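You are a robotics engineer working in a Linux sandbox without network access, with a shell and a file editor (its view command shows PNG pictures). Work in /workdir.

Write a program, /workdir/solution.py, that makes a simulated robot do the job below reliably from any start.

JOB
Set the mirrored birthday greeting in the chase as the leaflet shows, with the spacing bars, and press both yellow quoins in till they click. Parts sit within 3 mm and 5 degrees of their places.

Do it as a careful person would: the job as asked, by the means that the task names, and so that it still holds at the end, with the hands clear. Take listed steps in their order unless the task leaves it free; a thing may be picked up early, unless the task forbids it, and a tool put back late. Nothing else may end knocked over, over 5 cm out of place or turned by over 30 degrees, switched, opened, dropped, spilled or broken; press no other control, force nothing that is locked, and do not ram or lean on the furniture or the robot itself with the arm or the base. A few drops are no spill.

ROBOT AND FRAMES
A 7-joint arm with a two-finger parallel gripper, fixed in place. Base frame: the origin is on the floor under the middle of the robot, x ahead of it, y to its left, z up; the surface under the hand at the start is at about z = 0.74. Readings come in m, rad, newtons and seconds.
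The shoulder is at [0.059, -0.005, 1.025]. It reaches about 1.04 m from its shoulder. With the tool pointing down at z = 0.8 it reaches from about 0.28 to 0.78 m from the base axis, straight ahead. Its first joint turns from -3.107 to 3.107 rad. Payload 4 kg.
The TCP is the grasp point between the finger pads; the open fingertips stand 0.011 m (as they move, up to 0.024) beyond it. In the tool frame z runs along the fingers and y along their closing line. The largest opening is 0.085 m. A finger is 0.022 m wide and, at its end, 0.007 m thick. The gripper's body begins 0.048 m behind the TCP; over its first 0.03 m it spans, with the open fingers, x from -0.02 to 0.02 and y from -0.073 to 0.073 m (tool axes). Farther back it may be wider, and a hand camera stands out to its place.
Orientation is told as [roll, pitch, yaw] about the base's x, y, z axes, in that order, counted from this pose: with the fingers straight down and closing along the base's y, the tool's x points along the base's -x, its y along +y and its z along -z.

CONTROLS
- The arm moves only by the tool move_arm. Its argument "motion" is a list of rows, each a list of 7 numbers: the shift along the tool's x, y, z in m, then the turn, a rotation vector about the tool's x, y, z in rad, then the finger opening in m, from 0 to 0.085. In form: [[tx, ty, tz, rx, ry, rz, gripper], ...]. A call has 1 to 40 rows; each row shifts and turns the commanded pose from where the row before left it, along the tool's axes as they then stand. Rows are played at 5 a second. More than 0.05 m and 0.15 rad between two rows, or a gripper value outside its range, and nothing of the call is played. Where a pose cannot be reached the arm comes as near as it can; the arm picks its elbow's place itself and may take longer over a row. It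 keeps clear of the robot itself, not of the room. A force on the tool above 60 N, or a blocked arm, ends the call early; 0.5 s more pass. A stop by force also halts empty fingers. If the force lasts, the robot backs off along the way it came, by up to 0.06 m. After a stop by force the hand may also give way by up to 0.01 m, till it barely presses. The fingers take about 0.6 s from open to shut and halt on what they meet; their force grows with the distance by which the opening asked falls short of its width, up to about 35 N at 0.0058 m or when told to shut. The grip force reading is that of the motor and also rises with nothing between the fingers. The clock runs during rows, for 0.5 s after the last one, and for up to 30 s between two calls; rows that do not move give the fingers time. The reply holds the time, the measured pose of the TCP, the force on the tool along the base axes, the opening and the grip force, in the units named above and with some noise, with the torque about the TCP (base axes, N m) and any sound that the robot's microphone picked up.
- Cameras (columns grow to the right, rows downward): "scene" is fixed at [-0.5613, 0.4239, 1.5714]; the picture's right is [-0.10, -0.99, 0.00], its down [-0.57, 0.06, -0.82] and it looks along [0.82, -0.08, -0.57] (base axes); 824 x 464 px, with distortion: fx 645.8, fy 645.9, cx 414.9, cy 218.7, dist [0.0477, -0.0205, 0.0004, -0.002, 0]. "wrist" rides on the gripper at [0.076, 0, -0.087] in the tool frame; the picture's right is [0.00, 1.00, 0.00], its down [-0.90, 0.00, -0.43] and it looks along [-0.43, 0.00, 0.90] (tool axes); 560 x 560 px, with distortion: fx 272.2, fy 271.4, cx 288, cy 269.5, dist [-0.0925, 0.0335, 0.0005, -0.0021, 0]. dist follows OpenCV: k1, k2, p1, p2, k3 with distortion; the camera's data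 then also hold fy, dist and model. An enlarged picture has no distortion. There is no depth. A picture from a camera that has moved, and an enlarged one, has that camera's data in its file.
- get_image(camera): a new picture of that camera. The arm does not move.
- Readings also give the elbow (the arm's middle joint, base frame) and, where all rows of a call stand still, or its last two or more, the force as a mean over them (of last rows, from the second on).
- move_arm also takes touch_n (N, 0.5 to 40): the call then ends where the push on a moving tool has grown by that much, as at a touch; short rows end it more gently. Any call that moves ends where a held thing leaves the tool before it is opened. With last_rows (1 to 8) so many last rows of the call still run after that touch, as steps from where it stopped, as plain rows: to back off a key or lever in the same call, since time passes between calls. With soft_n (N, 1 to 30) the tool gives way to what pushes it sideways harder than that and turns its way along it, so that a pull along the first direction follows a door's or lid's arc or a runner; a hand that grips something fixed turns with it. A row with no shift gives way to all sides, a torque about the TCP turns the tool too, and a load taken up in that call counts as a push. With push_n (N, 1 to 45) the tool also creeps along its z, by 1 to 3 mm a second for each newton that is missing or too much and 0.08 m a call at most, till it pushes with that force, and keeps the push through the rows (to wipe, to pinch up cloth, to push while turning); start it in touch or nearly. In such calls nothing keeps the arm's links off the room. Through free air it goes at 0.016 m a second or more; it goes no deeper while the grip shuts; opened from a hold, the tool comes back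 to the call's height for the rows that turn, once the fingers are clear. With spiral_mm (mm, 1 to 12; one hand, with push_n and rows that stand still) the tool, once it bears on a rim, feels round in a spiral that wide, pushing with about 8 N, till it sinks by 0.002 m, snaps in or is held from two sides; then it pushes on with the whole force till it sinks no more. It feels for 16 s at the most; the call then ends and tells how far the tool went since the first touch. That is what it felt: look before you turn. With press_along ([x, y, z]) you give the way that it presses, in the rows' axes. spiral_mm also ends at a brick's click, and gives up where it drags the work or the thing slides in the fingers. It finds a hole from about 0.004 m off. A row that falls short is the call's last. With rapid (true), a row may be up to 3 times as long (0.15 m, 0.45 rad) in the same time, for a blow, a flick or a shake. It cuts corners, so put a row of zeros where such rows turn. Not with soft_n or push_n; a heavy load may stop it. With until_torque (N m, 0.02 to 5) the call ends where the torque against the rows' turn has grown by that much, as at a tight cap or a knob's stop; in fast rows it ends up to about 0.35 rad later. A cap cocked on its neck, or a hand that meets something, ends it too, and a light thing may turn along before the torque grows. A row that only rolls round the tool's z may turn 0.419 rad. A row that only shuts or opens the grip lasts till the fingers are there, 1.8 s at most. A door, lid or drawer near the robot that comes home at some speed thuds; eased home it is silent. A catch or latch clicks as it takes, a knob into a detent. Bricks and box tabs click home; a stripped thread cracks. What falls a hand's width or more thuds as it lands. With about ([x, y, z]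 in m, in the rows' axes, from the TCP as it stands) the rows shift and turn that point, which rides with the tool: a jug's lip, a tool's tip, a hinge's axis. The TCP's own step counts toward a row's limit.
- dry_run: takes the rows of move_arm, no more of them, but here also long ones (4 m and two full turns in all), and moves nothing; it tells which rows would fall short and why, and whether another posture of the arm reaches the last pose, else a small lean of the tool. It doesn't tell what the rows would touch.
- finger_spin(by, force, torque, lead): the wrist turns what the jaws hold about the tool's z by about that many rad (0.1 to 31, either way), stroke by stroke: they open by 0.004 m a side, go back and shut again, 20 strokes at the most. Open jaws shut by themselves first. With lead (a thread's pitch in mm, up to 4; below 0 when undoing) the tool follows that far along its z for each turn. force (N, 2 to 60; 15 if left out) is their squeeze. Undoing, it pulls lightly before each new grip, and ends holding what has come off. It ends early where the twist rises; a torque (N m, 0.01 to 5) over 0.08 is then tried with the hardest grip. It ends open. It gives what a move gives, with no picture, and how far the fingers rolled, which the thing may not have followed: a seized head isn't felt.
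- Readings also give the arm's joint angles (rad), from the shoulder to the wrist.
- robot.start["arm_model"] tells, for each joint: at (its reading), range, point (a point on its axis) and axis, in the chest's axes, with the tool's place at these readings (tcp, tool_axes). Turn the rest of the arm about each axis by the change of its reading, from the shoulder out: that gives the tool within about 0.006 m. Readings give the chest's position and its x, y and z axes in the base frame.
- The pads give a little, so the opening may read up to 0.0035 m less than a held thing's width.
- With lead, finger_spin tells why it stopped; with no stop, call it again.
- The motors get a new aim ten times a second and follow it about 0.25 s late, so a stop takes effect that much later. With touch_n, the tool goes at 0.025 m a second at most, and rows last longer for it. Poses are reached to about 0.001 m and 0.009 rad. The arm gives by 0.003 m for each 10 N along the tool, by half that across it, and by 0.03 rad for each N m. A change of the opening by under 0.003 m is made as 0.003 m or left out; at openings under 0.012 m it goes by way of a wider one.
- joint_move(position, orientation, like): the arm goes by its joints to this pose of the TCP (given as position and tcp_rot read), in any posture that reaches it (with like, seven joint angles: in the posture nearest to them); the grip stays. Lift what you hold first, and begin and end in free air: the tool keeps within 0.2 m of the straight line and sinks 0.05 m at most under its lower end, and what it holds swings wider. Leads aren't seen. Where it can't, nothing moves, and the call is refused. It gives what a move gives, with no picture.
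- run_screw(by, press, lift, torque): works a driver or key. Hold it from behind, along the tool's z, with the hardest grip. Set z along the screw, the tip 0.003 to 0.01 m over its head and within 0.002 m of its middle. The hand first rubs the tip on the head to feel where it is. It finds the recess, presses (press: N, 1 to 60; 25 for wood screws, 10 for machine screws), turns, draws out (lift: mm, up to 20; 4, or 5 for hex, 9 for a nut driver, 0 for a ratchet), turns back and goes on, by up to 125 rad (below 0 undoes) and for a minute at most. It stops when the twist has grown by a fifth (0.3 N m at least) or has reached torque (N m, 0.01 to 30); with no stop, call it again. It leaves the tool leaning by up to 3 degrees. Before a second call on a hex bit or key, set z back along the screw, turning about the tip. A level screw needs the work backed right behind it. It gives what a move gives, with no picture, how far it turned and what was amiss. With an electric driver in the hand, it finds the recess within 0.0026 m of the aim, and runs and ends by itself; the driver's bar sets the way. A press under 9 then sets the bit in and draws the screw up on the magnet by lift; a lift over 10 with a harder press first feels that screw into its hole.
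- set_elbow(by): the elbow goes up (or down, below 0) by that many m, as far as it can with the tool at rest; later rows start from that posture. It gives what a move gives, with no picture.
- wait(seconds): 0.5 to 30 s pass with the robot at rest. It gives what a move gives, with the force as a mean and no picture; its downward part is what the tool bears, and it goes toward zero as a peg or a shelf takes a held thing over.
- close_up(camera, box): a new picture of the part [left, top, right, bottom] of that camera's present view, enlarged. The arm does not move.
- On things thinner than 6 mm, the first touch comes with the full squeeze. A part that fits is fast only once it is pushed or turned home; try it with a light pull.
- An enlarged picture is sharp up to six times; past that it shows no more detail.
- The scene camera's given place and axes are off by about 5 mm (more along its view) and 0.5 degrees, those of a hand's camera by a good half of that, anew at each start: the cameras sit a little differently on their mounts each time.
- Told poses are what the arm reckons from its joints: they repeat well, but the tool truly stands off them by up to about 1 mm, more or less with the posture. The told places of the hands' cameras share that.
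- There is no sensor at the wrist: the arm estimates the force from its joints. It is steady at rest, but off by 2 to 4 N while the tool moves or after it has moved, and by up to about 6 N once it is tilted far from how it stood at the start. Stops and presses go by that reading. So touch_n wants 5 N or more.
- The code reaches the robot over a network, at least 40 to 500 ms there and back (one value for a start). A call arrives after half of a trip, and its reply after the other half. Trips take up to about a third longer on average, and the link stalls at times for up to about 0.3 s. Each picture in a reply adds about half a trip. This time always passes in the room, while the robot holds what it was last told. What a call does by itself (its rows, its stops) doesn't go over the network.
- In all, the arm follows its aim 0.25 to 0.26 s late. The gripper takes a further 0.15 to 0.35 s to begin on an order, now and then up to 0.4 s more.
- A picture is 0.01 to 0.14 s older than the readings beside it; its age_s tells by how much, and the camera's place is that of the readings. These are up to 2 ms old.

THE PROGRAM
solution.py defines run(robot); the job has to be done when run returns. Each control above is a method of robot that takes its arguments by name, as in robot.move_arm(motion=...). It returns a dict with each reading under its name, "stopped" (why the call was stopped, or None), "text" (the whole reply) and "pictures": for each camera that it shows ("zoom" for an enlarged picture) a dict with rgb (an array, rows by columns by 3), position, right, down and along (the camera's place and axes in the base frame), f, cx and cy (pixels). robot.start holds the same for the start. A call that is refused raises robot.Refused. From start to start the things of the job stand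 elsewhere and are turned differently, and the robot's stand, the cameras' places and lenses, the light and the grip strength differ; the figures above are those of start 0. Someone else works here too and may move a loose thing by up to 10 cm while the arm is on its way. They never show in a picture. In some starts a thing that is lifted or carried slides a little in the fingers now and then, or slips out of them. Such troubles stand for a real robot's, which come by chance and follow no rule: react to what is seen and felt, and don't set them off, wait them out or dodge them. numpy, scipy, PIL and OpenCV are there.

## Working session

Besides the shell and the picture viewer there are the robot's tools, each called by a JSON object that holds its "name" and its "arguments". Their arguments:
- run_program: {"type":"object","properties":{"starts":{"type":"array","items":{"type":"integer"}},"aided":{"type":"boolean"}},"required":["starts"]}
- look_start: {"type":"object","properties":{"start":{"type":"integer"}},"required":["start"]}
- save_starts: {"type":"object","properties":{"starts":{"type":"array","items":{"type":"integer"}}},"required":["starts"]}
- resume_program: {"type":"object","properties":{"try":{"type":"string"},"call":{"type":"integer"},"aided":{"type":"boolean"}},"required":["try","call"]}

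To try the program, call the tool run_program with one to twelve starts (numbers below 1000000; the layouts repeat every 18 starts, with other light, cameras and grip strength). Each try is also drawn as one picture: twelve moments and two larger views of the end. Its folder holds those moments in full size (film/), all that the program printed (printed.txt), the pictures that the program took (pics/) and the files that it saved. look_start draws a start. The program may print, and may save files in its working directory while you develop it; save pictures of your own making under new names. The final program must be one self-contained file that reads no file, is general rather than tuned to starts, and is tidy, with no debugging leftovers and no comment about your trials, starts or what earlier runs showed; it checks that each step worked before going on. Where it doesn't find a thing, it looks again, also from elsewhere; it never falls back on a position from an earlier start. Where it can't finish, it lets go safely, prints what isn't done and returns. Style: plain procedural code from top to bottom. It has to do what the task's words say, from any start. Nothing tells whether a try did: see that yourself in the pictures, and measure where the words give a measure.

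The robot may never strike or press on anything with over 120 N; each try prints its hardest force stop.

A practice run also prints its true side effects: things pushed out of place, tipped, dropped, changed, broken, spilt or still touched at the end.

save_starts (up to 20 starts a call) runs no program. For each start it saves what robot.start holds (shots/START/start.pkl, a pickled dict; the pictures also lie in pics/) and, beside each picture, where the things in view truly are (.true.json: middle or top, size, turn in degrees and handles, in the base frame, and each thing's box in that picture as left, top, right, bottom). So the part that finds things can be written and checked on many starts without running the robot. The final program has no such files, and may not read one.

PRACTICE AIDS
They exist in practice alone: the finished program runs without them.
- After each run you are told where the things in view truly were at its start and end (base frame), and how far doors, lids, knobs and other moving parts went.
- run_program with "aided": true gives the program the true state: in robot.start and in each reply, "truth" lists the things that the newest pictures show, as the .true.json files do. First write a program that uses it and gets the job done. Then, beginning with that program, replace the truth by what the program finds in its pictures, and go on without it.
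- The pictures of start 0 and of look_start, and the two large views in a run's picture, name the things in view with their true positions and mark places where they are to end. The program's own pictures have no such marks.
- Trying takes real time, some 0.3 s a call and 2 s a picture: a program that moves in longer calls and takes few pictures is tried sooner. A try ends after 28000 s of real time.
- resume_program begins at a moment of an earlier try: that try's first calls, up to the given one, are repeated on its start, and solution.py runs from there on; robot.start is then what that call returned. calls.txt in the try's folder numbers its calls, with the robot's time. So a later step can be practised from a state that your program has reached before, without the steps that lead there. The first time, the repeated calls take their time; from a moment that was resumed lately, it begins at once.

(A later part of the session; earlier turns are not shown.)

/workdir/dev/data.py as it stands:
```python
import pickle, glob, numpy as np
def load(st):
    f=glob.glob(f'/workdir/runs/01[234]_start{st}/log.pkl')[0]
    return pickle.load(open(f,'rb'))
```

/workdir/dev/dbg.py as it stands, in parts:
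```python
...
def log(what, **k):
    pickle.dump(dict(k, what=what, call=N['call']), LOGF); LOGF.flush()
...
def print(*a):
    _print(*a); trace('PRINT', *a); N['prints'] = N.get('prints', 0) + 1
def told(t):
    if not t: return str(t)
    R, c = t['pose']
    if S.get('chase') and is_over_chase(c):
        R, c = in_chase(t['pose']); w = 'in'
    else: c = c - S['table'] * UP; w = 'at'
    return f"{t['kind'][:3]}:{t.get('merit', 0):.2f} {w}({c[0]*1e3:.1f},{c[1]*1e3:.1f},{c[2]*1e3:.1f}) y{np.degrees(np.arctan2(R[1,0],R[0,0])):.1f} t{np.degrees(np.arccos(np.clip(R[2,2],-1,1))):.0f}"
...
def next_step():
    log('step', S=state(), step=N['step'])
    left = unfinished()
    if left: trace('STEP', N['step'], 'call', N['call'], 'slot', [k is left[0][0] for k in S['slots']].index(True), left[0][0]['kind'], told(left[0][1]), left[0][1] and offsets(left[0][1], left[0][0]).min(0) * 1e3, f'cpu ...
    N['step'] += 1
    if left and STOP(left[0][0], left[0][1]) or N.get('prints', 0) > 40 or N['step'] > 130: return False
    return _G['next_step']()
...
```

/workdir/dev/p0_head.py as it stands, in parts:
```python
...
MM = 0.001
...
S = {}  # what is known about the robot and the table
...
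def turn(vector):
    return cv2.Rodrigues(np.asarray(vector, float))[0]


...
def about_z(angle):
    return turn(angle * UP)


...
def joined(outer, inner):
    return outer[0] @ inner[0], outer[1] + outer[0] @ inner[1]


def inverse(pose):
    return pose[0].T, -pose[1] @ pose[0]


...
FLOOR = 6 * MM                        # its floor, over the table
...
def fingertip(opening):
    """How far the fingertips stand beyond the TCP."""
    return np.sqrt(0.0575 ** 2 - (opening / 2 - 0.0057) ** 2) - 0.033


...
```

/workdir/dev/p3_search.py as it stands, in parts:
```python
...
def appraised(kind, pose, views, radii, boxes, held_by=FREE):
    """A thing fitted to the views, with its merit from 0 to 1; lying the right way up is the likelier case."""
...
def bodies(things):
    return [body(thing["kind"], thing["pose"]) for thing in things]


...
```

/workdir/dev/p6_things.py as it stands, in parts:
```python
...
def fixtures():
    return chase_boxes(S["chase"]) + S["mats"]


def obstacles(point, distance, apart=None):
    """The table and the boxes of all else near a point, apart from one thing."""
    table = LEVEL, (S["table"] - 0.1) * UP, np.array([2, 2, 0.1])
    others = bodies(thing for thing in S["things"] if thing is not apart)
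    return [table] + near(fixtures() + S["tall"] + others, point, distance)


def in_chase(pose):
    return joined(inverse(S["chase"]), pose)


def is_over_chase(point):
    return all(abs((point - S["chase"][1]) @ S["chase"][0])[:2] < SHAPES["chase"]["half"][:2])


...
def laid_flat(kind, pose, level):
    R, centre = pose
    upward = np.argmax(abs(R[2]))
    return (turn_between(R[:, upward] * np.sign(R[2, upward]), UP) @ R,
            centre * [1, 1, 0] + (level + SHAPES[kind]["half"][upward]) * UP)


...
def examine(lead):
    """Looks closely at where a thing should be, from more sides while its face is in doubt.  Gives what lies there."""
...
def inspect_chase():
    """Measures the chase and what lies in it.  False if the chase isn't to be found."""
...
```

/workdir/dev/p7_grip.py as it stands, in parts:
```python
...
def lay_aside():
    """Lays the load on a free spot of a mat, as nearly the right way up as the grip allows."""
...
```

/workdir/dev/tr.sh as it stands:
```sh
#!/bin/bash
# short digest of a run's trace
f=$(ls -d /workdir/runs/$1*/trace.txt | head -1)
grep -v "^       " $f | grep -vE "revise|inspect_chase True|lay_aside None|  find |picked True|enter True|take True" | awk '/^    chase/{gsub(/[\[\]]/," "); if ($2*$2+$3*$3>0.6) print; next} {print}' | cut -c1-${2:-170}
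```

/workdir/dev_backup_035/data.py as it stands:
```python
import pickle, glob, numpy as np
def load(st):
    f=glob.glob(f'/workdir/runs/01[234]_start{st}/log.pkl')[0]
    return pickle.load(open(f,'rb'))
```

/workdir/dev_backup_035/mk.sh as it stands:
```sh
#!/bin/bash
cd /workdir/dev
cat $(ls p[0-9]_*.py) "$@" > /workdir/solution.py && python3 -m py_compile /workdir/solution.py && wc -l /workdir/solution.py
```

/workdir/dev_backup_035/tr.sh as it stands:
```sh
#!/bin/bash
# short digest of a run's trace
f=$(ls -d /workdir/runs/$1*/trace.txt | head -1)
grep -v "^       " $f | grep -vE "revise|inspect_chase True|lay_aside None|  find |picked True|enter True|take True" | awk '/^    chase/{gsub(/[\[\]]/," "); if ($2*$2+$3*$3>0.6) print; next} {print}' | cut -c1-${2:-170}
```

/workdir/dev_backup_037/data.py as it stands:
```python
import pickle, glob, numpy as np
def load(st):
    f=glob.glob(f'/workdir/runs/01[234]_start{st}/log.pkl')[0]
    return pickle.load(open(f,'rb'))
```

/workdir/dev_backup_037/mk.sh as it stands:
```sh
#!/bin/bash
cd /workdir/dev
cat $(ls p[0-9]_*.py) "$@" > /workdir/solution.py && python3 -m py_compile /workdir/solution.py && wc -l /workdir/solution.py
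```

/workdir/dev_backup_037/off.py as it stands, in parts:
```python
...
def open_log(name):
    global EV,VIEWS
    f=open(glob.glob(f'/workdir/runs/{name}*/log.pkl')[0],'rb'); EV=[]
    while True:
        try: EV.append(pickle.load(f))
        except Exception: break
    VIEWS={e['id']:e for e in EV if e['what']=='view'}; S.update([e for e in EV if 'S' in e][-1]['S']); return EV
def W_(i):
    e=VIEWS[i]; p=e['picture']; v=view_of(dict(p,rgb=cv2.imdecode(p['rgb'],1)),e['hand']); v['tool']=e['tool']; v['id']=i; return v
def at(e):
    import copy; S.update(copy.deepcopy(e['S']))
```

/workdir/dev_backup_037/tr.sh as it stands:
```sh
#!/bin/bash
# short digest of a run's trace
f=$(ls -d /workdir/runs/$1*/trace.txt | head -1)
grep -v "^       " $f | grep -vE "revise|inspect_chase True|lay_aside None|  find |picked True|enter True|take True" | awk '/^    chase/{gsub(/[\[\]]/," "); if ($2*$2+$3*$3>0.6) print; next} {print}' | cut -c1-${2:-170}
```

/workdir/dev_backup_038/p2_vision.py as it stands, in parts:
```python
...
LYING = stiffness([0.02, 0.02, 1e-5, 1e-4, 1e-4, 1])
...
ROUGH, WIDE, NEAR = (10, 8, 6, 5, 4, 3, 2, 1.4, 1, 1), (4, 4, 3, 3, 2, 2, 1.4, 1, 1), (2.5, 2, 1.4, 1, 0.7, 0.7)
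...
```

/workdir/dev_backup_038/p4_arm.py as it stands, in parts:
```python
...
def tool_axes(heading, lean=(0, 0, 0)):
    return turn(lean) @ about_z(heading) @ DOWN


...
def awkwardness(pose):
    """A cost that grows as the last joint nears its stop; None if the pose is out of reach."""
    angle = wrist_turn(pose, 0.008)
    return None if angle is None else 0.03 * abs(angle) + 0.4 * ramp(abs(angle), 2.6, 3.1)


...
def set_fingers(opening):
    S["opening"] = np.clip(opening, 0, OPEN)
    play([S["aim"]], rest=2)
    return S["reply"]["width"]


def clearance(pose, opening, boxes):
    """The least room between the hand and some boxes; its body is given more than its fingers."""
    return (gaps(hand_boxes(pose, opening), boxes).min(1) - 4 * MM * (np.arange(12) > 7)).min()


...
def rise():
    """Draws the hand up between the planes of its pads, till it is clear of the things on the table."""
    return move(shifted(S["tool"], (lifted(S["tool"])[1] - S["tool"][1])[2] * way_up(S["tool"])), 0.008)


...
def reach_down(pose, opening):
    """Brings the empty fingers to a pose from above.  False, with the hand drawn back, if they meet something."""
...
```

```bash
cd /workdir/dev; cat p2_vision.py; cat t44.py
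```

```text
# ---------------------------------------------------------------- pictures

STEPS = np.linspace(-1, 1, 21)


def view_of(picture, hand=()):
    """A picture with its camera, and a mask that leaves out the boxes of the fingers."""
    u, _, v = np.linalg.svd(np.array([picture[key] for key in ("right", "down", "along")]).T)
    told = u @ v, np.array(picture["position"], float)
    image = cv2.GaussianBlur(picture["rgb"].astype(np.float32), (0, 0), 0.7)
    view = {"image": image, "told": told, "pose": joined(told, S["mount"]),
            "f": picture["f"], "centre": np.array([picture["cx"], picture["cy"]])}
    view["mask"] = cv2.erode(uncovered(view, hand), np.ones((5, 5)), borderValue=0)
    return view


def uncovered(view, boxes):
    mask = np.ones(view["image"].shape[:2], np.uint8)
    for box in boxes:
        cv2.fillConvexPoly(mask, cv2.convexHull(np.int32(np.clip(project(view, corners_of(box)), -3000, 3000))), 0)
    return mask


def project(view, points):
    R, eye = view["pose"]
    q = (points - eye) @ R
    return q[..., :2] / np.maximum(q[..., 2:], 1e-3) * view["f"] + view["centre"]


def framed(view, pixels):
    return sample(view["mask"], pixels if pixels.ndim == 3 else pixels[None]).reshape(pixels.shape[:-1]) > 0


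def sample(image, pixels):
    return cv2.remap(image, pixels.astype(np.float32), None, cv2.INTER_LINEAR, borderMode=cv2.BORDER_REPLICATE)


def tint(rgb):
    logs = np.log(rgb + 4)
    return logs[..., :2] - logs[..., 1:]


def table_tint(view):
    """The colour cast of a picture: that of its bright, nearly grey surfaces."""
    light, tints = view["image"].mean(-1), tint(view["image"])
    return np.median(tints[(light > np.percentile(light, 55)) & (abs(tints).max(-1) < 0.2)], axis=0)


def likeness(rgb, colour):
    """How much pixels look like one of the colours of the kit, from 0 to 1, whatever their brightness."""
    tints = tint(rgb) - S["white"].astype(np.float32)
    red, yellow = tints[..., 0], tints[..., 1]
    redder_than_wood = red - 0.05 - 0.35 * yellow
    if colour == "wood":
        return ramp(yellow, 0.07, 0.2) * ramp(yellow, 0.65, 0.52) * ramp(abs(redder_than_wood), 0.16, 0.08)
    if colour == "yellow":
        return ramp(yellow, 0.3, 0.55) * ramp(redder_than_wood, 0.0, -0.06)
    if colour == "red":
        return ramp(red - yellow, 0.2, 0.42)
    if colour == "brown":
        return ramp(redder_than_wood, 0.04, 0.11) * ramp(yellow, 0.03, 0.11) * ramp(red - yellow, 0.35, 0.22)
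    if colour == "green":
        return ramp(red, -0.07, -0.13) * ramp(yellow, -0.08, -0.02)
    return ramp(abs(red), 0.14, 0.07) * ramp(abs(yellow + 0.03), 0.18, 0.1)


def outline(shape, pose, view, boxes):
    """The edge points that a view shows, the way across each edge away from the shape's colour, and their sorts."""
    R, centre = pose
    eye = view["pose"][1]
    rays = unit((eye - centre) @ R - shape["points"])
    widths = dot(shape["faces"], rays[:, None])
    across = unit(np.cross(shape["along"], rays))
    across *= np.sign(dot(across, shape["away"]))[:, None]
    on_box = shape["sort"] == RIM
    crease = on_box & (widths.min(-1) > max(MM, 3 * norm(eye - centre) / view["f"]))
    shown = np.where(on_box, crease | (widths[:, 0] * widths[:, 1] < 0), widths[:, 0] > 0.3)
    raised = (shape["sort"] == MARK) & (dot(rays, shape["away"]) > 0)
    points = (shape["points"] + shape["relief"] * raised[:, None] * UP) @ R.T + centre
    shown &= framed(view, project(view, points))
    if boxes and shown.any():
        shown[shown] = ~hidden(points[shown], eye, boxes)
    return points[shown], across[shown] @ R.T, np.where(crease, CREASE, shape["sort"])[shown]


def find_edges(shape, pose, view, radius, boxes):
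    """Searches across the expected edges.  Gives for each point the offset of the best edge and how well it suits."""
    points, across, sort = outline(shape, pose, view, boxes)
    if len(points) < 4:
        return None
    pixel = norm(view["pose"][1] - pose[1]) / view["f"]
    step = max(radius / 7, 0.5 * pixel)
    middle = project(view, points)
    ends = project(view, points + 10 * step * across) - middle
    rgb = sample(view["image"], middle[:, None] + STEPS[:, None] * ends[:, None])
    slope = norm(rgb[:, 3:-1] - rgb[:, 1:-3]) / (rgb.mean((1, 2))[:, None] + 20)
    own = likeness(rgb, shape["colour"])
    own = np.pad(own, ((0, 0), (2, 2)), mode="edge")
    inside, outside = own[:, :-8], own[:, 8:]
    sort_ = sort[:, None]
    suits = inside * np.where(sort_ == MARK, 1 - outside, np.where(sort_ == CREASE, 0.5 * outside, 1 - 0.6 * outside))
    offsets = np.arange(-8, 9) * step
    best = np.argmax((slope * (0.1 + suits) * np.exp(-0.5 * (offsets / radius) ** 2))[:, 1:-1], axis=1) + 1
    rows = np.arange(len(best))
    for _ in range(2):
        best = np.clip(best + np.argmax(slope[rows[:, None], best[:, None] + [-1, 0, 1]], axis=1) - 1, 1, 15)
    a, b, c = (slope[rows, best + k] for k in (-1, 0, 1))
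    offset = offsets[best] + step * np.clip(0.5 * (a - c) / np.minimum(a - 2 * b + c, -1e-6), -1, 1)
    colour = np.where(sort == MARK, suits[rows, best], inside[rows, best])
    return points, across, offset, ramp(b, 0.02, 0.12) * (0.1 + 0.9 * colour), sort


def edge_equations(shape, pose, view, radius, boxes):
    """Weighted equations for a shift and turn of the shape that would bring its edges onto those seen."""
    found = find_edges(shape, pose, view, radius, boxes)
    if found is None:
        return np.zeros((0, 6)), np.zeros(0)
    points, across, offset, merit, sort = found
    weight = np.sqrt(merit * np.where(sort == CREASE, 0.4, 1) / (1 + (3 * offset / radius) ** 2)) / radius
    return np.c_[across, np.cross(points - pose[1], across)] * weight[:, None], offset * weight


def stiffness(spread, axes=LEVEL):
    return np.kron(np.eye(2), axes.T) / np.array(spread)[:, None]


FREE = stiffness([0.02, 0.02, 0.02, 1, 1, 1])
UPRIGHT = stiffness([0.02, 0.02, 0.02, 1e-4, 1e-4, 1])
LYING = stiffness([0.02, 0.02, 1e-5, 1e-4, 1e-4, 1])
# How far a fit searches for edges in each of its rounds, in mm.
ROUGH, WIDE, NEAR = (10, 8, 6, 5, 4, 3, 2, 1.4, 1, 1), (4, 4, 3, 3, 2, 2, 1.4, 1, 1), (2.5, 2, 1.4, 1, 0.7, 0.7)


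def fit(kind, pose, views, radii, held_by=FREE, boxes=()):
    """Moves a pose until the edges of the shape lie on those in the views; held_by ties it to where it began."""
    (R, centre), boxes = pose, list(boxes)
    for radius in radii:
        rows = [edge_equations(SHAPES[kind], (R, centre), view, radius * MM, boxes) for view in views]
        back = np.r_[pose[1] - centre, turn_vector(pose[0] @ R.T)]
        A = np.vstack([row[0] for row in rows] + [held_by, 2 * FREE])
        b = np.concatenate([row[1] for row in rows] + [held_by @ back, np.zeros(6)])
        change = np.linalg.solve(A.T @ A, A.T @ b)
        R, centre = turn(change[3:]) @ R, centre + change[:3]
    return R, centre


def remount(mount, views):
    S["mount"] = mount
    for view in views:
        view["pose"] = joined(view["told"], mount)


def calibrate(pose, mount, views, radii, held_by):
    """Fits the chase and the mounting of the hand's camera together.  Gives the chase, and keeps the mounting."""
    R, centre = pose
    remount(mount, views)
    for radius in radii:
        A = [np.c_[held_by, np.zeros((6, 6))], np.c_[np.zeros((6, 6)), stiffness([0.004] * 3 + [0.01] * 3)]]
        b = [held_by @ np.r_[pose[1] - centre, turn_vector(pose[0] @ R.T)],
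             -A[1][:, 6:] @ np.r_[mount[1], turn_vector(mount[0])]]
        for view in views:
            rows, wanted = edge_equations(SHAPES["chase"], (R, centre), view, radius * MM, [])
            axes, eye = view["pose"]
            about_eye = rows[:, 3:] + np.cross(centre - eye, rows[:, :3])
            A.append(np.c_[rows, -rows[:, :3] @ axes, -about_eye @ axes])
            b.append(wanted)
        change = np.linalg.lstsq(np.vstack(A), np.concatenate(b), rcond=None)[0]
        R, centre = turn(change[3:6]) @ R, centre + change[:3]
        mount = joined(mount, (turn(change[9:]), change[6:9]))
        remount(mount, views)
    return R, centre


def match(kind, pose, views, boxes=()):
    """The share of the outline and of the markings that the views bear out; the ends of long things count most."""
    shape, borne, total = SHAPES[kind], 0.0, 2.0
    lengthwise, ends = pose[0][:, np.argmax(shape["half"])], 2 if kind == "chase" else "bar" in kind
    for view in views:
        play = 0.3 * MM + 0.001 * norm(view["pose"][1] - pose[1])
        found = find_edges(shape, pose, view, 1.5 * play, list(boxes))
        if found:
            _, across, offset, merit, sort = found
            weight = np.where(sort == CREASE, 0.3, 1) * (1 + ends * abs(across @ lengthwise))
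            borne += weight @ (merit * np.exp(-0.5 * (offset / play) ** 2))
            total += weight.sum()
    return borne / total


def misfit(kind, pose, views, boxes=()):
    """The share of the faces in view that lack the shape's colour, or that have it where the marking should be."""
    shape, (R, centre), wrong, total = SHAPES[kind], pose, 0.0, 1e-9
    for view in views:
        rays = unit((view["pose"][1] - centre) @ R - shape["spots"])
        facing = dot(rays, shape["normals"])
        points = shape["spots"] @ R.T + centre
        pixels = project(view, points)
        shown = (facing > 0.2) & framed(view, pixels)
        if shown.any() and boxes:
            shown[shown] = ~hidden(points[shown], view["pose"][1], boxes)
        if shown.any():
            up_to_relief = shape["relief"] * rays[shown] / np.maximum(rays[shown, 2:], 0.2)
            passed = np.array([shape["spots"][shown] + share * up_to_relief for share in (0, 0.5, 1)])
            marked = sample(shape["stamp"], on_stamp(passed)).max(0) * (shape["normals"][shown, 2] > 0)
            own = ramp(likeness(sample(view["image"], pixels[None, shown]), shape["colour"])[0], 0.1, 0.5)
            weight = facing[shown] * (2 * marked - 1) ** 2
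            wrong += weight @ abs(own + marked - 1)
            total += weight.sum()
    return wrong / total


def roughness(kind, pose, views, boxes):
    """The sharpest step in brightness on the top of a long bar near its ends, where it should be smooth."""
    half, steps = SHAPES[kind]["half"], [0.0]
    for view, end in product(views, (-1, 1)) if half[0] > 0.05 else ():
        points = pose[1] + (half * [end, 0, 1] - end * np.arange(2.5, 22, 0.5)[:, None] * MM * X) @ pose[0].T
        pixels = project(view, points)
        shown = framed(view, pixels) & ~(hidden(points, view["pose"][1], boxes) if boxes else np.False_)
        light = np.log(sample(view["image"], pixels[None])[0].mean(-1) + 10)
        steps.append(np.max(abs(light[4:] - light[:-4]) * shown[4:] * shown[:-4]))
    return max(steps)
# show raw views: RUN:id,id ...
exec(open('/workdir/dev/off.py').read())
ims=[]
for a in sys.argv[1:]:
    run,ids=a.split(':'); open_log(run)
    for i in map(int,ids.split(',')):
        im=cv2.resize(cv2.imdecode(VIEWS[i]['picture']['rgb'],1)[...,::-1],(400,400),interpolation=cv2.INTER_AREA).copy(); cv2.putText(im,f'{run[-5:]}:{i}',(5,20),0,.6,(0,255,255),2); ims.append(im)
sheet(ims,4)
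```

View /workdir/v/a.png

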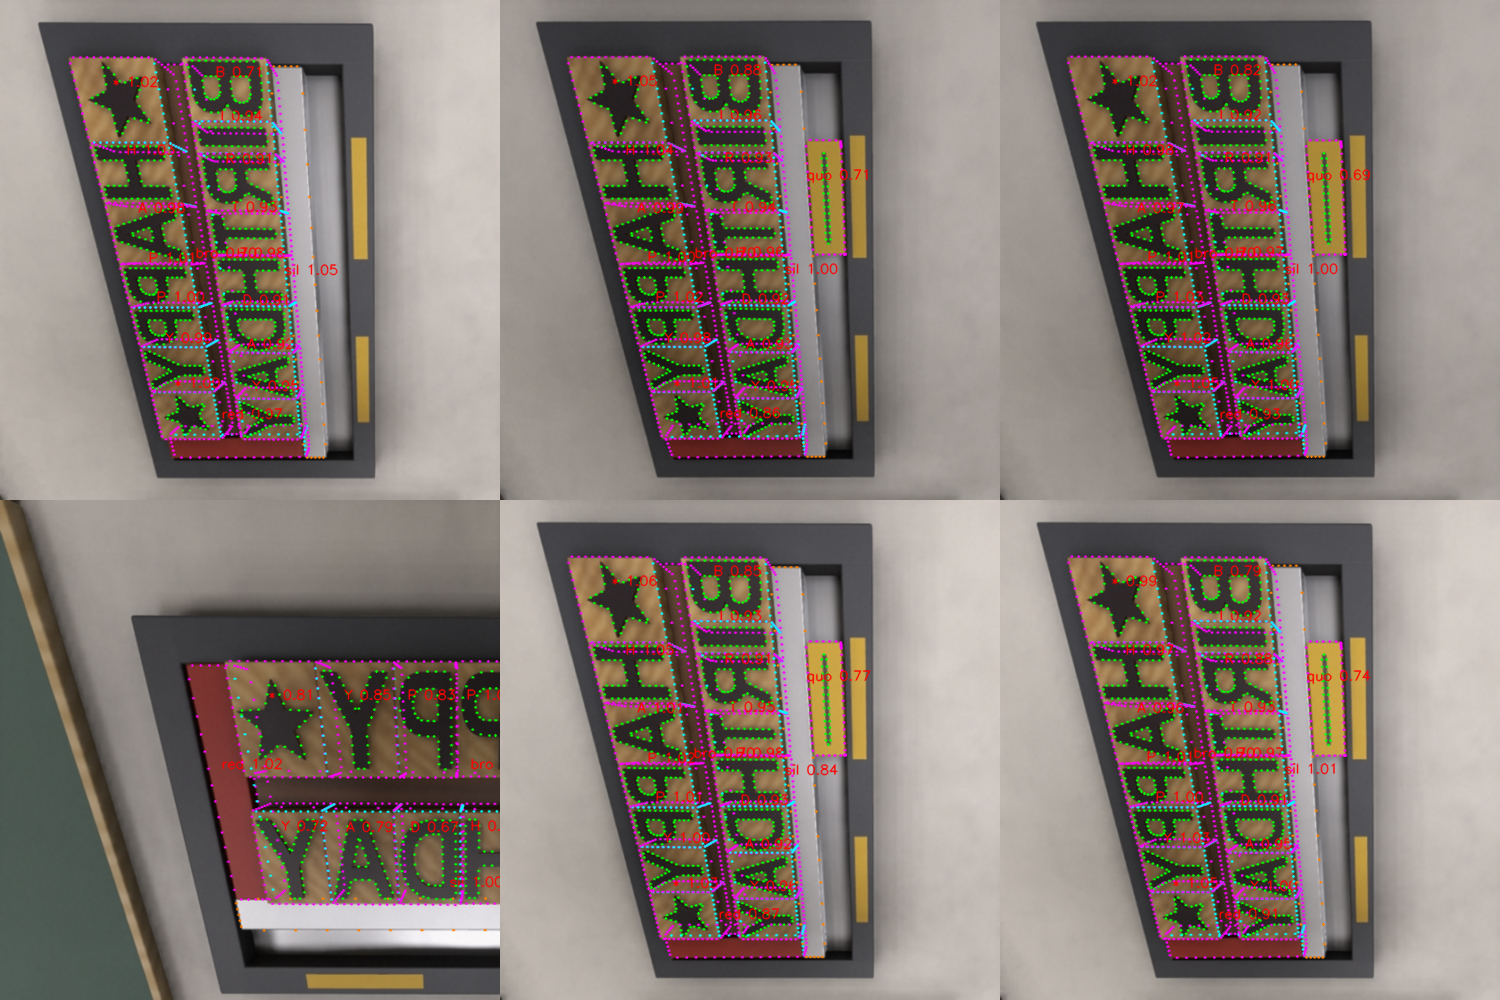

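```bash
cd /workdir/dev; cat fin.py; python3 fin.py 042_start30013; ls ../runs/042_start30013; ./tr.sh 042_start30013 200 | grep -n -A22 "STEP 4[23] " | head -50
```

```text
exec(open('/workdir/dev/off.py').read())
for run in sorted(sum([glob.glob(f'/workdir/runs/{a}*/log.pkl') for a in sys.argv[1:]],[])):
    run=run.split('/')[-2]; open_log(run); H=holders()
    if not all(H): print(run,'missing',sum(not h for h in H)); continue
    d=np.array([offsets(h,s).mean(0)*1e3 for h,s in zip(H,S['slots'])])
    ang=[min(np.degrees(norm(turn_vector(in_chase(h['pose'])[0]@t))) for t in SHAPES[h['kind']]['same']+[about_z(np.pi)]*(h['kind']=='H')) for h in H]
    L=[i for i,s in enumerate(S['slots']) if s['kind'] in TYPE]
    print(run,f'letters {norm(d[L]).max():.1f}','brown',d[7],'red',d[16],'silver',d[17],'quoins',d[18],d[19],f'ang {max(ang):.1f}','clicks',S.get('locked',len(S.get('clicks',[]))))
042_start30013 missing 2
calls.txt
film
film.png
log.pkl
pics
printed.txt
solution.py
trace.txt
180:STEP 42 call 814 slot 16 red bar red:0.68 in(-89.5,5.2,5.4) y-179.5 t1 [ -0.24 -10.59   1.98] cpu 129
181-  push_for (0.055, array([-85.45, -73.84,   9.5 ]), array([0.  , 5.94, 0.  ]), -180)
182:STEP 43 call 822 slot 16 red bar red:0.76 in(-90.9,6.2,3.0) y-180.0 t0 [-1.27 -9.35 -0.  ] cpu 131
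183-  push_for (0.055, array([-83.86, -72.75,   9.5 ]), array([0.  , 4.85, 0.  ]), -180)
184-STEP 44 call 830 slot 16 red bar red:0.80 in(-90.8,6.8,3.0) y-180.0 t0 [-1.21 -8.79 -0.  ] cpu 133
185-  push_for None
186-  drag_for None
187-  examine sil:0.86 at(528.7,-363.6,16.0) y89.0 t0
188-  pick sil:0.86 at(528.7,-363.6,16.0) y89.0 t0 lean 0 w 14 open 32 askew 0 tip [ 0.  0. -1.]
189-    load 230 True shift [ 0.06 -0.13  1.91] turn [-0.   -0.66  0.02]
190-    load 231 True shift [ 0.68 -0.04  1.52] turn [ 0.   -1.14 -0.08]
191-  feel_level 19.858566007182056
192-STEP 45 call 858 slot 16 red bar red:0.81 in(-90.9,6.6,3.0) y-180.0 t0 [-1.34 -9.04 -0.  ] cpu 140
193-  push_for None
194-  drag_for None
195-  push_for None
196-  drag_for 0.007434976202022373
197-STEP 46 call 868 slot 10 R R:0.75 in(53.5,-9.7,7.8) y0.2 t4 [-0.14 -1.67  0.01] cpu 142
198-  push_for (0, array([ 53.54, -41.22,  16.49]), array([0.  , 4.62, 0.  ]), -90)
199-STEP 47 call 876 slot 16 red bar red:0.95 in(-90.8,4.8,3.0) y-179.9 t0 [ -1.23 -10.83  -0.  ] cpu 143
200-  push_for None
201-  drag_for None
202-  push_for (0.055, array([  0.68, -83.54,   9.49]), array([0.  , 9.43, 0.  ]), -180)
203-STEP 48 call 889 slot 16 red bar None None cpu 148
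204-  examine red:1.04 in(-88.9,15.1,3.0) y-179.5 t0
```

```bash
cd /workdir/dev; mkdir -p ../dev_backup_042 && cp p[0-9]_*.py ../dev_backup_042/ && cat > t58.py <<'EOF'
# flat against rolled reading of the red bar in its channel, at the chase inspections of some runs
exec(open('/workdir/dev/off.py').read())
for run in sorted(sum([glob.glob(f'/workdir/runs/{a}*/log.pkl') for a in sys.argv[1:]],[])):
    run=run.split('/')[-2]; open_log(run); out=[]
    for e in EV:
        if e['what']!='revise' or abs(e['span']-0.27)>1e-6: continue
        at(e); S.setdefault('felt',0.0)
        red=[t for t in S['things'] if t['kind']=='red bar' and is_over_chase(t['pose'][1]) and in_chase(t['pose'])[1][0]<-0.08]
        if not red or len(out)>6: continue
        t=red[0]; V=[W_(i) for i in e['ids']]; boxes=fixtures()+bodies(o for o in S['things'] if o is not t)
        free=appraised('red bar',t['pose'],V,WIDE,boxes); c=free['pose'][1]
        m=[appraised('red bar',laid_flat('red bar',(S['chase'][0]@Q,c),S['table']+FLOOR),V,NEAR,boxes,LYING) for Q in (LEVEL,turn(np.pi/2*Y))]
        out.append(f"{m[0]['merit']:.2f}/{m[1]['merit']:.2f}({in_chase(free['pose'])[1][2]*1e3:.0f})")
    print(run,*out,flush=True)
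EOF
(python3 t58.py 042 > /tmp/a.txt &  python3 t58.py 034 > /tmp/b.txt; wait); cat /tmp/a.txt /tmp/b.txt
```

```text
042_start30009 0.59/0.58(4) 0.69/0.64(4) 0.76/0.68(3) 0.72/0.66(3) 0.67/0.68(4) 0.91/0.71(3) 0.90/0.71(4)
042_start30010 0.00/0.00(7) 0.71/0.50(3) 0.64/0.61(9) 0.68/0.51(3) 0.71/0.52(3) 0.70/0.49(3) 0.75/0.62(9)
042_start30011 0.74/0.61(2) 0.81/0.66(3) 0.79/0.67(3) 0.81/0.62(3) 0.80/0.63(3) 0.80/0.65(3) 0.79/0.63(3)
042_start30012 0.75/0.62(2) 0.80/0.65(3) 0.80/0.69(3) 0.78/0.63(3) 0.85/0.68(3) 0.93/0.70(3) 0.94/0.67(3)
042_start30013 0.22/0.20(6) 0.56/0.78(5) 0.54/0.73(5) 0.62/0.78(5) 0.60/0.76(5) 0.66/0.68(6) 0.59/0.66(5)
042_start30015 0.56/0.71(5) 0.53/0.71(4) 0.58/0.72(4) 0.55/0.74(4) 0.59/0.72(4)
042_start30016 0.78/0.64(3) 0.73/0.66(4) 0.77/0.61(3) 0.84/0.67(3) 0.81/0.60(3) 0.82/0.62(3) 0.94/0.69(3)
042_start30017 0.74/0.67(4) 0.73/0.65(3) 0.84/0.62(3) 0.79/0.62(3) 0.81/0.63(3) 0.67/0.53(6) 0.88/0.72(4)
042_start30018 0.65/0.58(3) 0.59/0.58(4) 0.71/0.67(3) 0.75/0.64(3) 0.77/0.59(3) 0.91/0.66(3) 0.92/0.68(3)
042_start30019 0.77/0.59(3) 0.81/0.55(2) 0.87/0.71(3) 0.83/0.70(3) 0.87/0.74(3) 0.91/0.67(3) 0.80/0.66(4)
034_start10007 0.75/0.66(3) 0.79/0.64(3) 0.74/0.67(3) 0.82/0.65(3) 0.83/0.65(3) 0.79/0.66(3) 0.92/0.70(4)
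034_start1008 0.78/0.58(2) 0.74/0.60(3) 0.84/0.67(3) 0.86/0.63(3) 0.78/0.55(8) 0.93/0.62(3) 0.94/0.64(3)
034_start11003 0.78/0.67(3) 0.83/0.74(3) 0.83/0.64(3) 0.81/0.64(4) 0.78/0.70(4) 0.83/0.61(3) 0.81/0.64(3)
034_start12011 0.70/0.65(3) 0.79/0.69(3) 0.75/0.65(3) 0.72/0.64(4) 0.75/0.63(4) 0.78/0.62(3) 0.81/0.69(3)
034_start2017 0.87/0.64(3) 0.82/0.61(3) 0.89/0.70(3) 0.87/0.69(3) 0.90/0.72(3) 0.93/0.64(3) 0.90/0.63(3)
034_start3007 0.76/0.59(3) 0.68/0.61(3) 0.82/0.68(3) 0.85/0.64(2) 0.76/0.58(5) 0.90/0.64(3) 0.89/0.64(3)
034_start4003 0.78/0.60(2) 0.84/0.67(3) 0.90/0.67(3) 0.86/0.62(3) 0.84/0.65(3) 0.91/0.71(4) 0.94/0.69(3)
034_start5020 0.69/0.53(3) 0.66/0.61(4) 0.64/0.52(3) 0.72/0.63(3) 0.69/0.52(2) 0.68/0.57(3) 0.93/0.63(3)
034_start6007 0.72/0.53(3) 0.73/0.54(3) 0.84/0.59(3) 0.85/0.57(2) 0.85/0.60(3) 0.92/0.58(3) 0.94/0.59(3)
034_start7018 0.64/0.56(3) 0.64/0.59(4) 0.67/0.61(3) 0.68/0.57(4) 0.73/0.65(4) 0.71/0.69(4) 0.70/0.67(4)
034_start8006 0.69/0.54(2) 0.80/0.59(2) 0.75/0.56(2) 0.73/0.53(3) 0.69/0.50(3) 0.89/0.58(3) 0.88/0.57(3)
034_start9016 0.70/0.58(3) 0.70/0.59(3) 0.77/0.68(3) 0.75/0.68(3) 0.74/0.67(3) 0.73/0.70(4) 0.93/0.68(3)
```

```bash
cd /workdir/dev; cat p4_arm.py; sed -n '/^def feel_level/,/^def /p' p5_look.py; grep -A12 "^STEP 40 " ../runs/042_start30015/trace.txt | cut -c1-200 | head -20
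```

```text
# ---------------------------------------------------------------- moving the arm

SHOULDER = np.array([0.06, 0.0, 1.025])
UPPER_ARM, FOREARM, HAND = 0.4208, 0.3143, 0.3095
CLEAR = 0.05  # the hand and its load travel this far over the table


def call(control, **arguments):
    """Runs a control of the arm and takes in its readings.  False if it was refused or stopped."""
    try:
        reply = S["reply"] = getattr(S["robot"], control)(**arguments)
    except S["robot"].Refused as reason:
        print(f"The robot refused {control}: {reason}")
        S["aim"] = S["tool"]
        return False
    S["tool"] = S["aim"] = tool_pose(reply)
    heard = str(reply.get("heard"))  # a quoin snaps as it locks, and pops if it comes free again
    S["locked"] = max(S["locked"] + heard.count("snap") - heard.count("pop"), 0)
    if S["held"] and reply["width"] < S["held"]["width"] - 6 * MM:
        lose_load()
    return not reply["stopped"]


def lose_load():
    """Notes that the load has left the fingers, and where it is likely to lie now."""
    kind, (R, centre) = S["held"]["kind"], joined(S["tool"], S["held"]["pose"])
    print(f"The {name_of(kind)} slipped out of the fingers.")
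    S["things"].append({"kind": kind, "pose": (R, centre * [1, 1, 0] + (S["table"] + 0.017) * UP), "merit": SURE})
    S["held"] = None


def tool_pose(reply):
    return Rotation.from_euler("xyz", reply["tcp_rot"]).as_matrix() @ DOWN, np.array(reply["position"], float)


def tool_axes(heading, lean=(0, 0, 0)):
    return turn(lean) @ about_z(heading) @ DOWN


def heading_of(R):
    q = Rotation.from_matrix(R @ DOWN).as_quat()
    return wrap(2 * np.arctan2(q[2], q[3]))


def lean_of(R):
    return turn_vector(R @ DOWN @ about_z(-heading_of(R)))


def outward(point):
    return unit((point - SHOULDER) * [1, 1, 0])


def bearing(point):
    return np.arctan2(*outward(point)[1::-1])


def wrist_turn(pose, slack=0.0):
    """The angle of the last joint at a pose of the tool, with the elbow up; None if the pose is out of reach."""
    wrist = pose[1] - HAND * pose[0][:, 2] - SHOULDER
    distance, toward = norm(wrist), unit(wrist)
    if distance > 0.727 - slack or norm(wrist[:2]) < 0.22 + slack or distance < 0.3 + slack:
        return None
    along = (UPPER_ARM ** 2 - FOREARM ** 2 + distance ** 2) / (2 * distance)
    forearm = unit(wrist - along * toward - np.sqrt(UPPER_ARM ** 2 - along ** 2) * unit(UP - toward[2] * toward))
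    hinge = np.cross(forearm, pose[0][:, 2])
    if not -0.33 + 5 * slack < forearm @ pose[0][:, 2] < 0.96 - 2 * slack or hinge @ np.cross(UP, toward) < 0:
        return None
    return np.arctan2(hinge @ pose[0][:, 0], -hinge @ pose[0][:, 1])


def awkwardness(pose):
    """A cost that grows as the last joint nears its stop; None if the pose is out of reach."""
    angle = wrist_turn(pose, 0.008)
    return None if angle is None else 0.03 * abs(angle) + 0.4 * ramp(abs(angle), 2.6, 3.1)


def line(start, end, step=0.033, angle=0.14, laps=0):
    """Poses at most a row apart, after the start and up to the end; laps adds full turns about the vertical."""
    heading, leans = heading_of(start[0]), (lean_of(start[0]), lean_of(end[0]))
    swing = wrap(heading_of(end[0]) - heading) + 2 * np.pi * laps
    count = np.ceil(max(1, norm(end[1] - start[1]) / step, (abs(swing) + norm(leans[1] - leans[0])) / angle))
    return [(tool_axes(heading + t * swing, leans[0] + t * (leans[1] - leans[0])), start[1] + t * (end[1] - start[1]))
            for t in np.arange(1, count + 1) / count]


def play(poses, rest=0, **options):
    """Runs the tool through poses.  False if it was stopped, fell short or lost its load."""
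    poses, held = list(poses) + [poses[-1]] * rest, S["held"]
    for first in range(0, len(poses), 40):
        batch = poses[first:first + 40]
        rows = [[*map(float, (q - p) @ R), *map(float, turn_vector(R.T @ Q)), float(S["opening"])]
                for (R, p), (Q, q) in zip([S["aim"]] + batch, batch)]
        if not call("move_arm", motion=rows, **options) or S["held"] is not held or not is_at(batch[-1], 0.01, 0.05):
            return False
        (R, p), (Q, q) = batch[-1], S["tool"]  # rows start from the pose last asked for; the reading only tempers that
        trust = 0.3 + 0.7 * ramp(norm(q - p), 1.5 * MM, 3 * MM)
        S["aim"] = turn(trust * turn_vector(Q @ R.T)) @ R, p + trust * (q - p)
    return True


def is_at(pose, distance, angle):
    return norm(S["tool"][1] - pose[1]) < distance and norm(turn_vector(S["tool"][0].T @ pose[0])) < angle


def move(pose, step=0.033, **options):
    return play(line(S["tool"], pose, step), **options)


def set_fingers(opening):
    S["opening"] = np.clip(opening, 0, OPEN)
    play([S["aim"]], rest=2)
    return S["reply"]["width"]


def clearance(pose, opening, boxes):
    """The least room between the hand and some boxes; its body is given more than its fingers."""
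    return (gaps(hand_boxes(pose, opening), boxes).min(1) - 4 * MM * (np.arange(12) > 7)).min()


def moving_boxes(pose):
    held = S["held"]
    if held:
        return hand_boxes(pose, held["width"]) + [body(held["kind"], joined(pose, held["pose"]))]
    return hand_boxes(pose, S["opening"])


def lifted(pose):
    """The pose, raised till the hand and its load pass over everything that lies on the table."""
    lowest = min(centre[2] - abs(R[2]) @ half for R, centre, half in moving_boxes(pose))
    return shifted(pose, max(0.0, S["table"] + CLEAR - lowest) * UP)


def is_passable(pose, slack=0.0):
    return wrist_turn(pose, slack) is not None and (
        not S["tall"] or gaps(moving_boxes(pose), S["tall"]).min() > 4 * MM + slack)


def best_line(start, end, last_joint):
    """The line between two poses that keeps the last joint best within its range, and that joint's final angle."""
    options = []
    for laps in (0, -1, 1):
        poses = line(start, end, laps=laps)
        angles = [wrist_turn(pose) for pose in poses]
        track = np.unwrap([last_joint] + [angle for angle in angles if angle is not None])
        options.append((max(abs(track[-1]) - 3.05, 0) + 0.05 * abs(track[-1] - track[0]), poses, track[-1]))
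    return min(options, key=lambda option: option[0])[1:]


def detours(start, end):
    """Lists of poses to go by.  A load goes low and over a mat; else the hand draws in, away from the leaflet."""
    yield []
    upright = [(tool_axes(heading_of(R)), p) for R, p in (start, end)]
    for mat in sorted(S["mats"], key=lambda mat: norm(mat[1] - start[1]) + norm(mat[1] - end[1])) if S["held"] else ():
        for share, (first, last) in product((0.0, 0.3, 0.6, 1.0), product(*zip((start, end), upright))):
            yield [shifted(pose, share * (mat[1] - pose[1]) * [1, 1, 0]) for pose in (first, last)]
    for pull in (0.06, 0.14):
        yield [(R, p - pull * outward(p) * ramp(norm((p - SHOULDER)[:2]), 0.25, 0.5)) for R, p in (start, end)]
    yield [(R, SHOULDER + 0.45 * outward(p) + 0.05 * UP) for R, p in upright]


def route(goal):
    """Poses that lead up from the tool, across to the goal past the leaflet, and down to it; None if there are none."""
    start, end = lifted(S["tool"]), lifted(goal)
    for corners in detours(start, end):
        across, last_joint = [start], S["reply"]["joint angles"][6]
        for corner in corners + [end]:
            poses, last_joint = best_line(across[-1], corner, last_joint)
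            across += [lifted(pose) for pose in poses]
        if all(is_passable(pose) for pose in across[1:-1]):
            return line(S["tool"], start, 0.015) + across + line(end, goal, 0.02)
    return None


def travel(goal, rest=0):
    poses, held = route(goal), S["held"]
    if poses is None or not play(poses, rest):
        return False
    _, shoulder, swivel, *_ = S["reply"]["joint angles"]
    if abs(np.sin(swivel) * np.sin(shoulder)) > 0.25:
        call("set_elbow", by=0.3)
    return S["held"] is held


def rise():
    """Draws the hand up between the planes of its pads, till it is clear of the things on the table."""
    return move(shifted(S["tool"], (lifted(S["tool"])[1] - S["tool"][1])[2] * way_up(S["tool"])), 0.008)


def way_up(pose):
    """The steepest direction along the pads, of a length that gains one unit of height."""
    way = UP - pose[0][2, 1] * pose[0][:, 1]
    return way / way[2]


def reach_down(pose, opening):
    """Brings the empty fingers to a pose from above.  False, with the hand drawn back, if they meet something."""
    S["opening"] = opening
    above = shifted(pose, (S["table"] + 0.036 - min(map(bottom, finger_boxes(pose, opening)))) * way_up(pose))
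    if above[1][2] < pose[1][2] + 0.012:
        above = shifted(pose, 0.012 * way_up(pose))
    if not travel(above):
        return False
    if abs(S["reply"]["width"] - opening) > MM:
        set_fingers(opening)
    if move(pose, 3 * MM, touch_n=7):
        return True
    rise()
    return False
def feel_level(point, opening):
    """The height at which the fingertips meet something on their way down to 6 mm under a point."""
    touching = tool_axes(work_heading()), point + fingertip(opening) * UP
    if not reach_down(shifted(touching, 0.01 * UP), opening):
        return np.inf
    move(shifted(touching, -6 * MM * UP), MM, touch_n=6)
    felt = S["tool"][1][2] - fingertip(S["reply"]["width"])
    rise()
    return felt


def gauge(rough):
STEP 40 call 798 slot 16 red bar None None cpu 109
       799 move 17 t 1798.8 p [  1.8 -52.7 130.6] F [1.1, 0.3, -0.6] w 0.0852 j [0.11 0.08]  
       801 move 11 t 1802.1 p [285.5 452.2 880.7] F [-1.2, -1.2, -0.6] w 0.0852 j [ 0.09 -0.3 ]  
    revise [224, 225] 0.18 1.6s 20 > 20 *:1.01 in(-65.1,39.8,6.5) y-0.2 t0 | P:0.98 in(-13.9,39.8,6.5) y-0.2 t0 | Y:0.97 in(-37.2,39.8,6.5) y0.0 t0 | red:0.95 in(-88.0,-3.1,4.0) y40.6 t90 | A:0.95 in(
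  examine red:0.95 in(-88.0,-3.1,4.0) y40.6 t90
  take None
  lay_aside None
  nudge False
       803 move 39 t 1815.9 p [ 275.4 -334.2 1074.2] F [-0.6, 0.0, 0.1] w 0.0852 j [2.07 0.61]  
       804 set_ 0 t 1818.2 p [ 275.1 -334.4 1074.3] F [-1.1, 0.8, 0.5] w 0.0852 j [2.5  0.22]  
       806 move 10 t 1821.2 p [ 375.8 -239.3 1072.2] F [-1.9, 0.5, -1.2] w 0.0852 j [2.34 0.28]  
       808 move 10 t 1824.2 p [ 438.5 -116.4 1071.7] F [-1.1, 1.9, -0.5] w 0.0852 j [2.19 0.35]  
       810 move 10 t 1827.6 p [ 456.1   20.6 1071.8] F [-0.8, 1.7, 1.5] w 0.0852 j [2.06 0.6 ]  
```

```bash
cd /workdir/dev; cat > j_lip.py <<'EOF'
RES=('042_start30015',40)
def BODY(robot):
    for depth, shut, y in ((1.6, 0.0, -0.0395), (1.6, 0.0115, -0.0395), (2.0, 0.0, -0.0395)):
        thing = next(t for t in S['things'] if t['kind'] == 'red bar')
        thing = examine(thing); print(told(thing))
        c = in_chase(thing['pose'])[1]
        pose = joined(S['chase'], (tool_axes(np.pi / 2), np.array([c[0], y, 0.012 - depth * MM + fingertip(0.014)])))
        pose = min(((pose[0] @ about_z(s), pose[1]) for s in (0, np.pi)), key=lambda p: awkwardness(p) or 9)
        print('clear', clearance(pose, 0.014, obstacles(pose[1], 0.2, thing)) * 1e3)
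        ok = reach_down(pose, 0.026); print('down', ok, in_chase(S['tool'])[1] * 1e3, S['reply']['ft_force'])
        w = set_fingers(shut); print('width', w, S['reply']['grip_force'], S['reply']['ft_force'])
        S['things'] = [o for o in S['things'] if o is not thing]
        S['held'] = dict(kind='red bar', pose=joined(inverse(S['tool']), thing['pose']), width=0.014, askew=0)
        rise(); print('risen', S['reply']['width'], bool(S['held']))
        if S['held']:
            lay_aside(); inspect_chase(); break
        inspect_chase()
    for _ in range(8): next_step()
EOF
./mk.sh dbg.py j_lip.py
```

```text
2159 /workdir/solution.py
```

{"name": "resume_program", "arguments": {"try": "042_start30015", "call": 798, "aided": true}}

```text
start 30015: the program ran to its end; ended at 2234 s after 204 calls; force stops 0; side effects: none; picture: runs/043_start30015/film.png
truly, at the start (base frame, m): steel chase middle [0.445, 0.358, 0.75], turned -47.0 degrees; star block middle [0.579, -0.038, 0.752], turned 175.0 degrees; letter h block middle [0.158, 0.503, 0.761], turned 38.0 degrees; letter a block middle [0.112, 0.527, 0.761], turned -43.0 degrees; letter p block middle [0.241, 0.318, 0.75], turned 90.0 degrees; letter p block middle [0.526, -0.005, 0.752], turned 12.0 degrees; letter y block middle [0.29, 0.525, 0.761], turned -135.0 degrees; star block middle [0.373, 0.515, 0.761], turned -24.0 degrees; letter b block middle [0.358, 0.572, 0.758], turned -63.0 degrees; letter i block middle [0.216, 0.562, 0.761], turned 136.0 degrees; letter r block middle [0.537, 0.096, 0.761], turned -87.0 degrees; letter t block middle [0.113, 0.456, 0.758], turned 175.0 degrees; letter h block middle [0.272, 0.639, 0.761], turned 141.0 degrees; letter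 d block middle [0.513, 0.158, 0.761], turned 98.0 degrees; letter a block middle [0.289, 0.433, 0.761], turned -42.0 degrees; letter y block middle [0.196, 0.409, 0.761], turned 155.0 degrees
truly, at the end (base frame, m): steel chase middle [0.445, 0.358, 0.75], turned -47.0 degrees; star block middle [0.531, 0.323, 0.758], turned -47.0 degrees; letter h block middle [0.513, 0.343, 0.758], turned -47.0 degrees; letter a block middle [0.495, 0.362, 0.758], turned -47.0 degrees; letter p block middle [0.465, 0.395, 0.758], turned -47.0 degrees; letter p block middle [0.479, 0.379, 0.758], turned -47.0 degrees; letter y block middle [0.393, 0.402, 0.758], turned -47.0 degrees; star block middle [0.43, 0.433, 0.758], turned -47.0 degrees; letter b block middle [0.498, 0.287, 0.758], turned -47.0 degrees; letter i block middle [0.487, 0.3, 0.758], turned -47.0 degrees; letter r block middle [0.475, 0.313, 0.758], turned -47.0 degrees; letter t block middle [0.46, 0.329, 0.758], turned -47.0 degrees; letter h block middle [0.445, 0.345, 0.758], turned -47.0 degrees; letter d block middle [0.429, 0.363, 0.758], turned -47.0 degrees; letter a block middle [0.411, 0.382, 0.758], turned -47.0 degrees; letter y block middle [0.449, 0.412, 0.758], turned -47.0 degrees
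red:0.94 in(-88.2,-3.0,4.0) y40.7 t90
clear 0.4000000000000687
down True [-88.86 -39.37  34.71] [-0.9, -0.8, 0.9]
width 0.0 22.5 [0.4, 0.9, 1.5]
The red bar slipped out of the fingers.
risen 0.0 False
red:0.91 in(-87.6,-3.9,4.0) y39.8 t90
clear 0.3999999999999126
down True [-87.79 -39.46  34.61] [0.9, 1.4, -0.1]
width 0.012 0.2 [1.0, 1.5, 1.8]
risen 0.0116 True
The red bar slipped out of the fingers.
steps 48 calls 1002 views 87 cpu 58
```

```bash
cd /workdir/dev; grep -v "revise" ../runs/043_start30015/trace.txt | cut -c1-170 | head -48; python3 t44.py 043_start30015:0,1,4,5
```

```text
RESUME /workdir/runs/042_start30015/log.pkl 40
       799 wait 0 t 1795.3 p [421.2 273.8 912.8] F [-0.9, 0.4, -0.4] w 0.0852 j [-0.3   1.51]  
       800 move 17 t 1799.4 p [  1.8 -52.5 130.6] F [0.3, 0.3, -0.9] w 0.0852 j [0.11 0.07]  
       802 move 11 t 1802.7 p [285.3 452.7 880.5] F [1.4, 1.5, -0.4] w 0.0852 j [ 0.11 -0.29]  
  examine red:0.94 in(-88.2,-3.0,4.0) y40.7 t90
PRINT red:0.94 in(-88.2,-3.0,4.0) y40.7 t90
PRINT clear 0.4000000000000687
       804 move 7 t 1806.4 p [-88.5 -39.4  49.5] F [-1.5, 0.9, 1.2] w 0.0264 j [ 0.09 -0.11]  
       805 move 5 touch_n=7 t 1808.1 p [-88.9 -39.4  34.7] F [-0.9, -0.8, 0.9] w 0.0264 j [ 0.09 -0.11]  
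PRINT down True [-88.86 -39.37  34.71] [-0.9, -0.8, 0.9]
       806 move 3 t 1810.0 p [-88.4 -39.2  36. ] F [0.4, 0.9, 1.5] w 0.0 j [ 0.09 -0.12]  
PRINT width 0.0 22.5 [0.4, 0.9, 1.5]
PRINT The red bar slipped out of the fingers.
       807 move 6 t 1810.9 p [-87.9 -40.1  51. ] F [0.0, -0.3, -1.2] w 0.0 j [ 0.09 -0.12] stopped in row 3: the held thing left the tool; the commanded pose is  
PRINT risen 0.0 False
       808 move 17 t 1815.8 p [532.2 374.3 912.7] F [-0.1, 0.8, 0.1] w 0.0852 j [-0.34  1.48]  
       810 move 10 t 1818.9 p [421.5 273.3 912.6] F [1.2, 2.9, -1.6] w 0.0852 j [-0.39  1.46]  
    chase [-0.08  0.02] 0.02
  inspect_chase True
       812 move 17 t 1824.2 p [  1.7 -54.6 130.8] F [0.5, 1.4, -0.4] w 0.0852 j [0.04 0.01]  
       814 move 11 t 1827.4 p [286.3 453.2 881.2] F [0.1, 0.4, 0.0] w 0.0852 j [ 0.01 -0.36]  
  examine red:0.91 in(-87.6,-3.9,4.0) y39.8 t90
PRINT red:0.91 in(-87.6,-3.9,4.0) y39.8 t90
PRINT clear 0.3999999999999126
       816 move 7 t 1831.0 p [-86.7 -39.3  49.9] F [1.0, -0.2, 0.1] w 0.0256 j [ 0.02 -0.15]  
       817 move 6 touch_n=7 t 1832.9 p [-87.8 -39.5  34.6] F [0.9, 1.4, -0.1] w 0.0256 j [ 0.02 -0.15]  
PRINT down True [-87.79 -39.46  34.61] [0.9, 1.4, -0.1]
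       818 move 3 t 1834.6 p [-87.9 -39.3  35.4] F [1.0, 1.5, 1.8] w 0.012 j [ 0.03 -0.16]  
PRINT width 0.012 0.2 [1.0, 1.5, 1.8]
       819 move 6 t 1836.5 p [-88.  -38.8  79.4] F [0.6, 0.2, -2.7] w 0.0116 j [ 0.03 -0.17]  
PRINT risen 0.0116 True
    load 6 False shift [0. 0. 0.] turn [0. 0. 0.]
       821 move 6 t 1839.1 p [317.6 464.5 818.4] F [-1.2, 0.5, -0.2] w 0.0116 j [-0.05 -0.05]  
       822 move 17 touch_n=6 t 1843.2 p [317.4 464.3 785.8] F [-0.3, 0.7, 0.7] w 0.0116 j [-0.05 -0.06]  
       823 move 3 t 1844.9 p [317.3 464.3 785.7] F [-0.1, 0.6, 0.7] w 0.0256 j [-0.05 -0.06]  
       824 move 4 t 1846.4 p [317.3 464.2 814.5] F [-0.2, -0.1, -2.3] w 0.0256 j [-0.05 -0.06]  
  lay_aside None
       825 move 15 t 1850.7 p [532.  375.5 913.4] F [0.2, 1.0, 0.2] w 0.0848 j [-0.4   1.46]  
       826 set_ 0 t 1852.0 p [532.1 375.2 913.7] F [1.0, 1.4, -1.2] w 0.0848 j [-0.2   1.55]  
       828 move 10 t 1855.0 p [421.6 273.8 911.7] F [0.5, 1.5, -1.0] w 0.0848 j [-0.24  1.54]  
    chase [ 0.07 -0.03] 0.00
  inspect_chase True
STEP 40 call 829 slot 16 red bar None None cpu 7
       830 move 15 t 1859.8 p [-75.2 -10.1 134.1] F [-0.5, -0.7, -0.4] w 0.0848 j [0.09 0.21]  
       832 move 11 t 1863.0 p [232.3 496.6 883.7] F [-0.5, 2.0, -0.8] w 0.0848 j [ 0.09 -0.14]  
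       834 move 10 t 1866.3 p [ 227.8  515.  1015.7] F [-1.2, -1.2, -1.2] w 0.0848 j [ 0.08 -0.16]  
       836 move 12 t 1869.7 p [-66.4  10.9 265.4] F [-1.2, 1.6, -0.5] w 0.0848 j [0.13 0.24]  
  examine None
```

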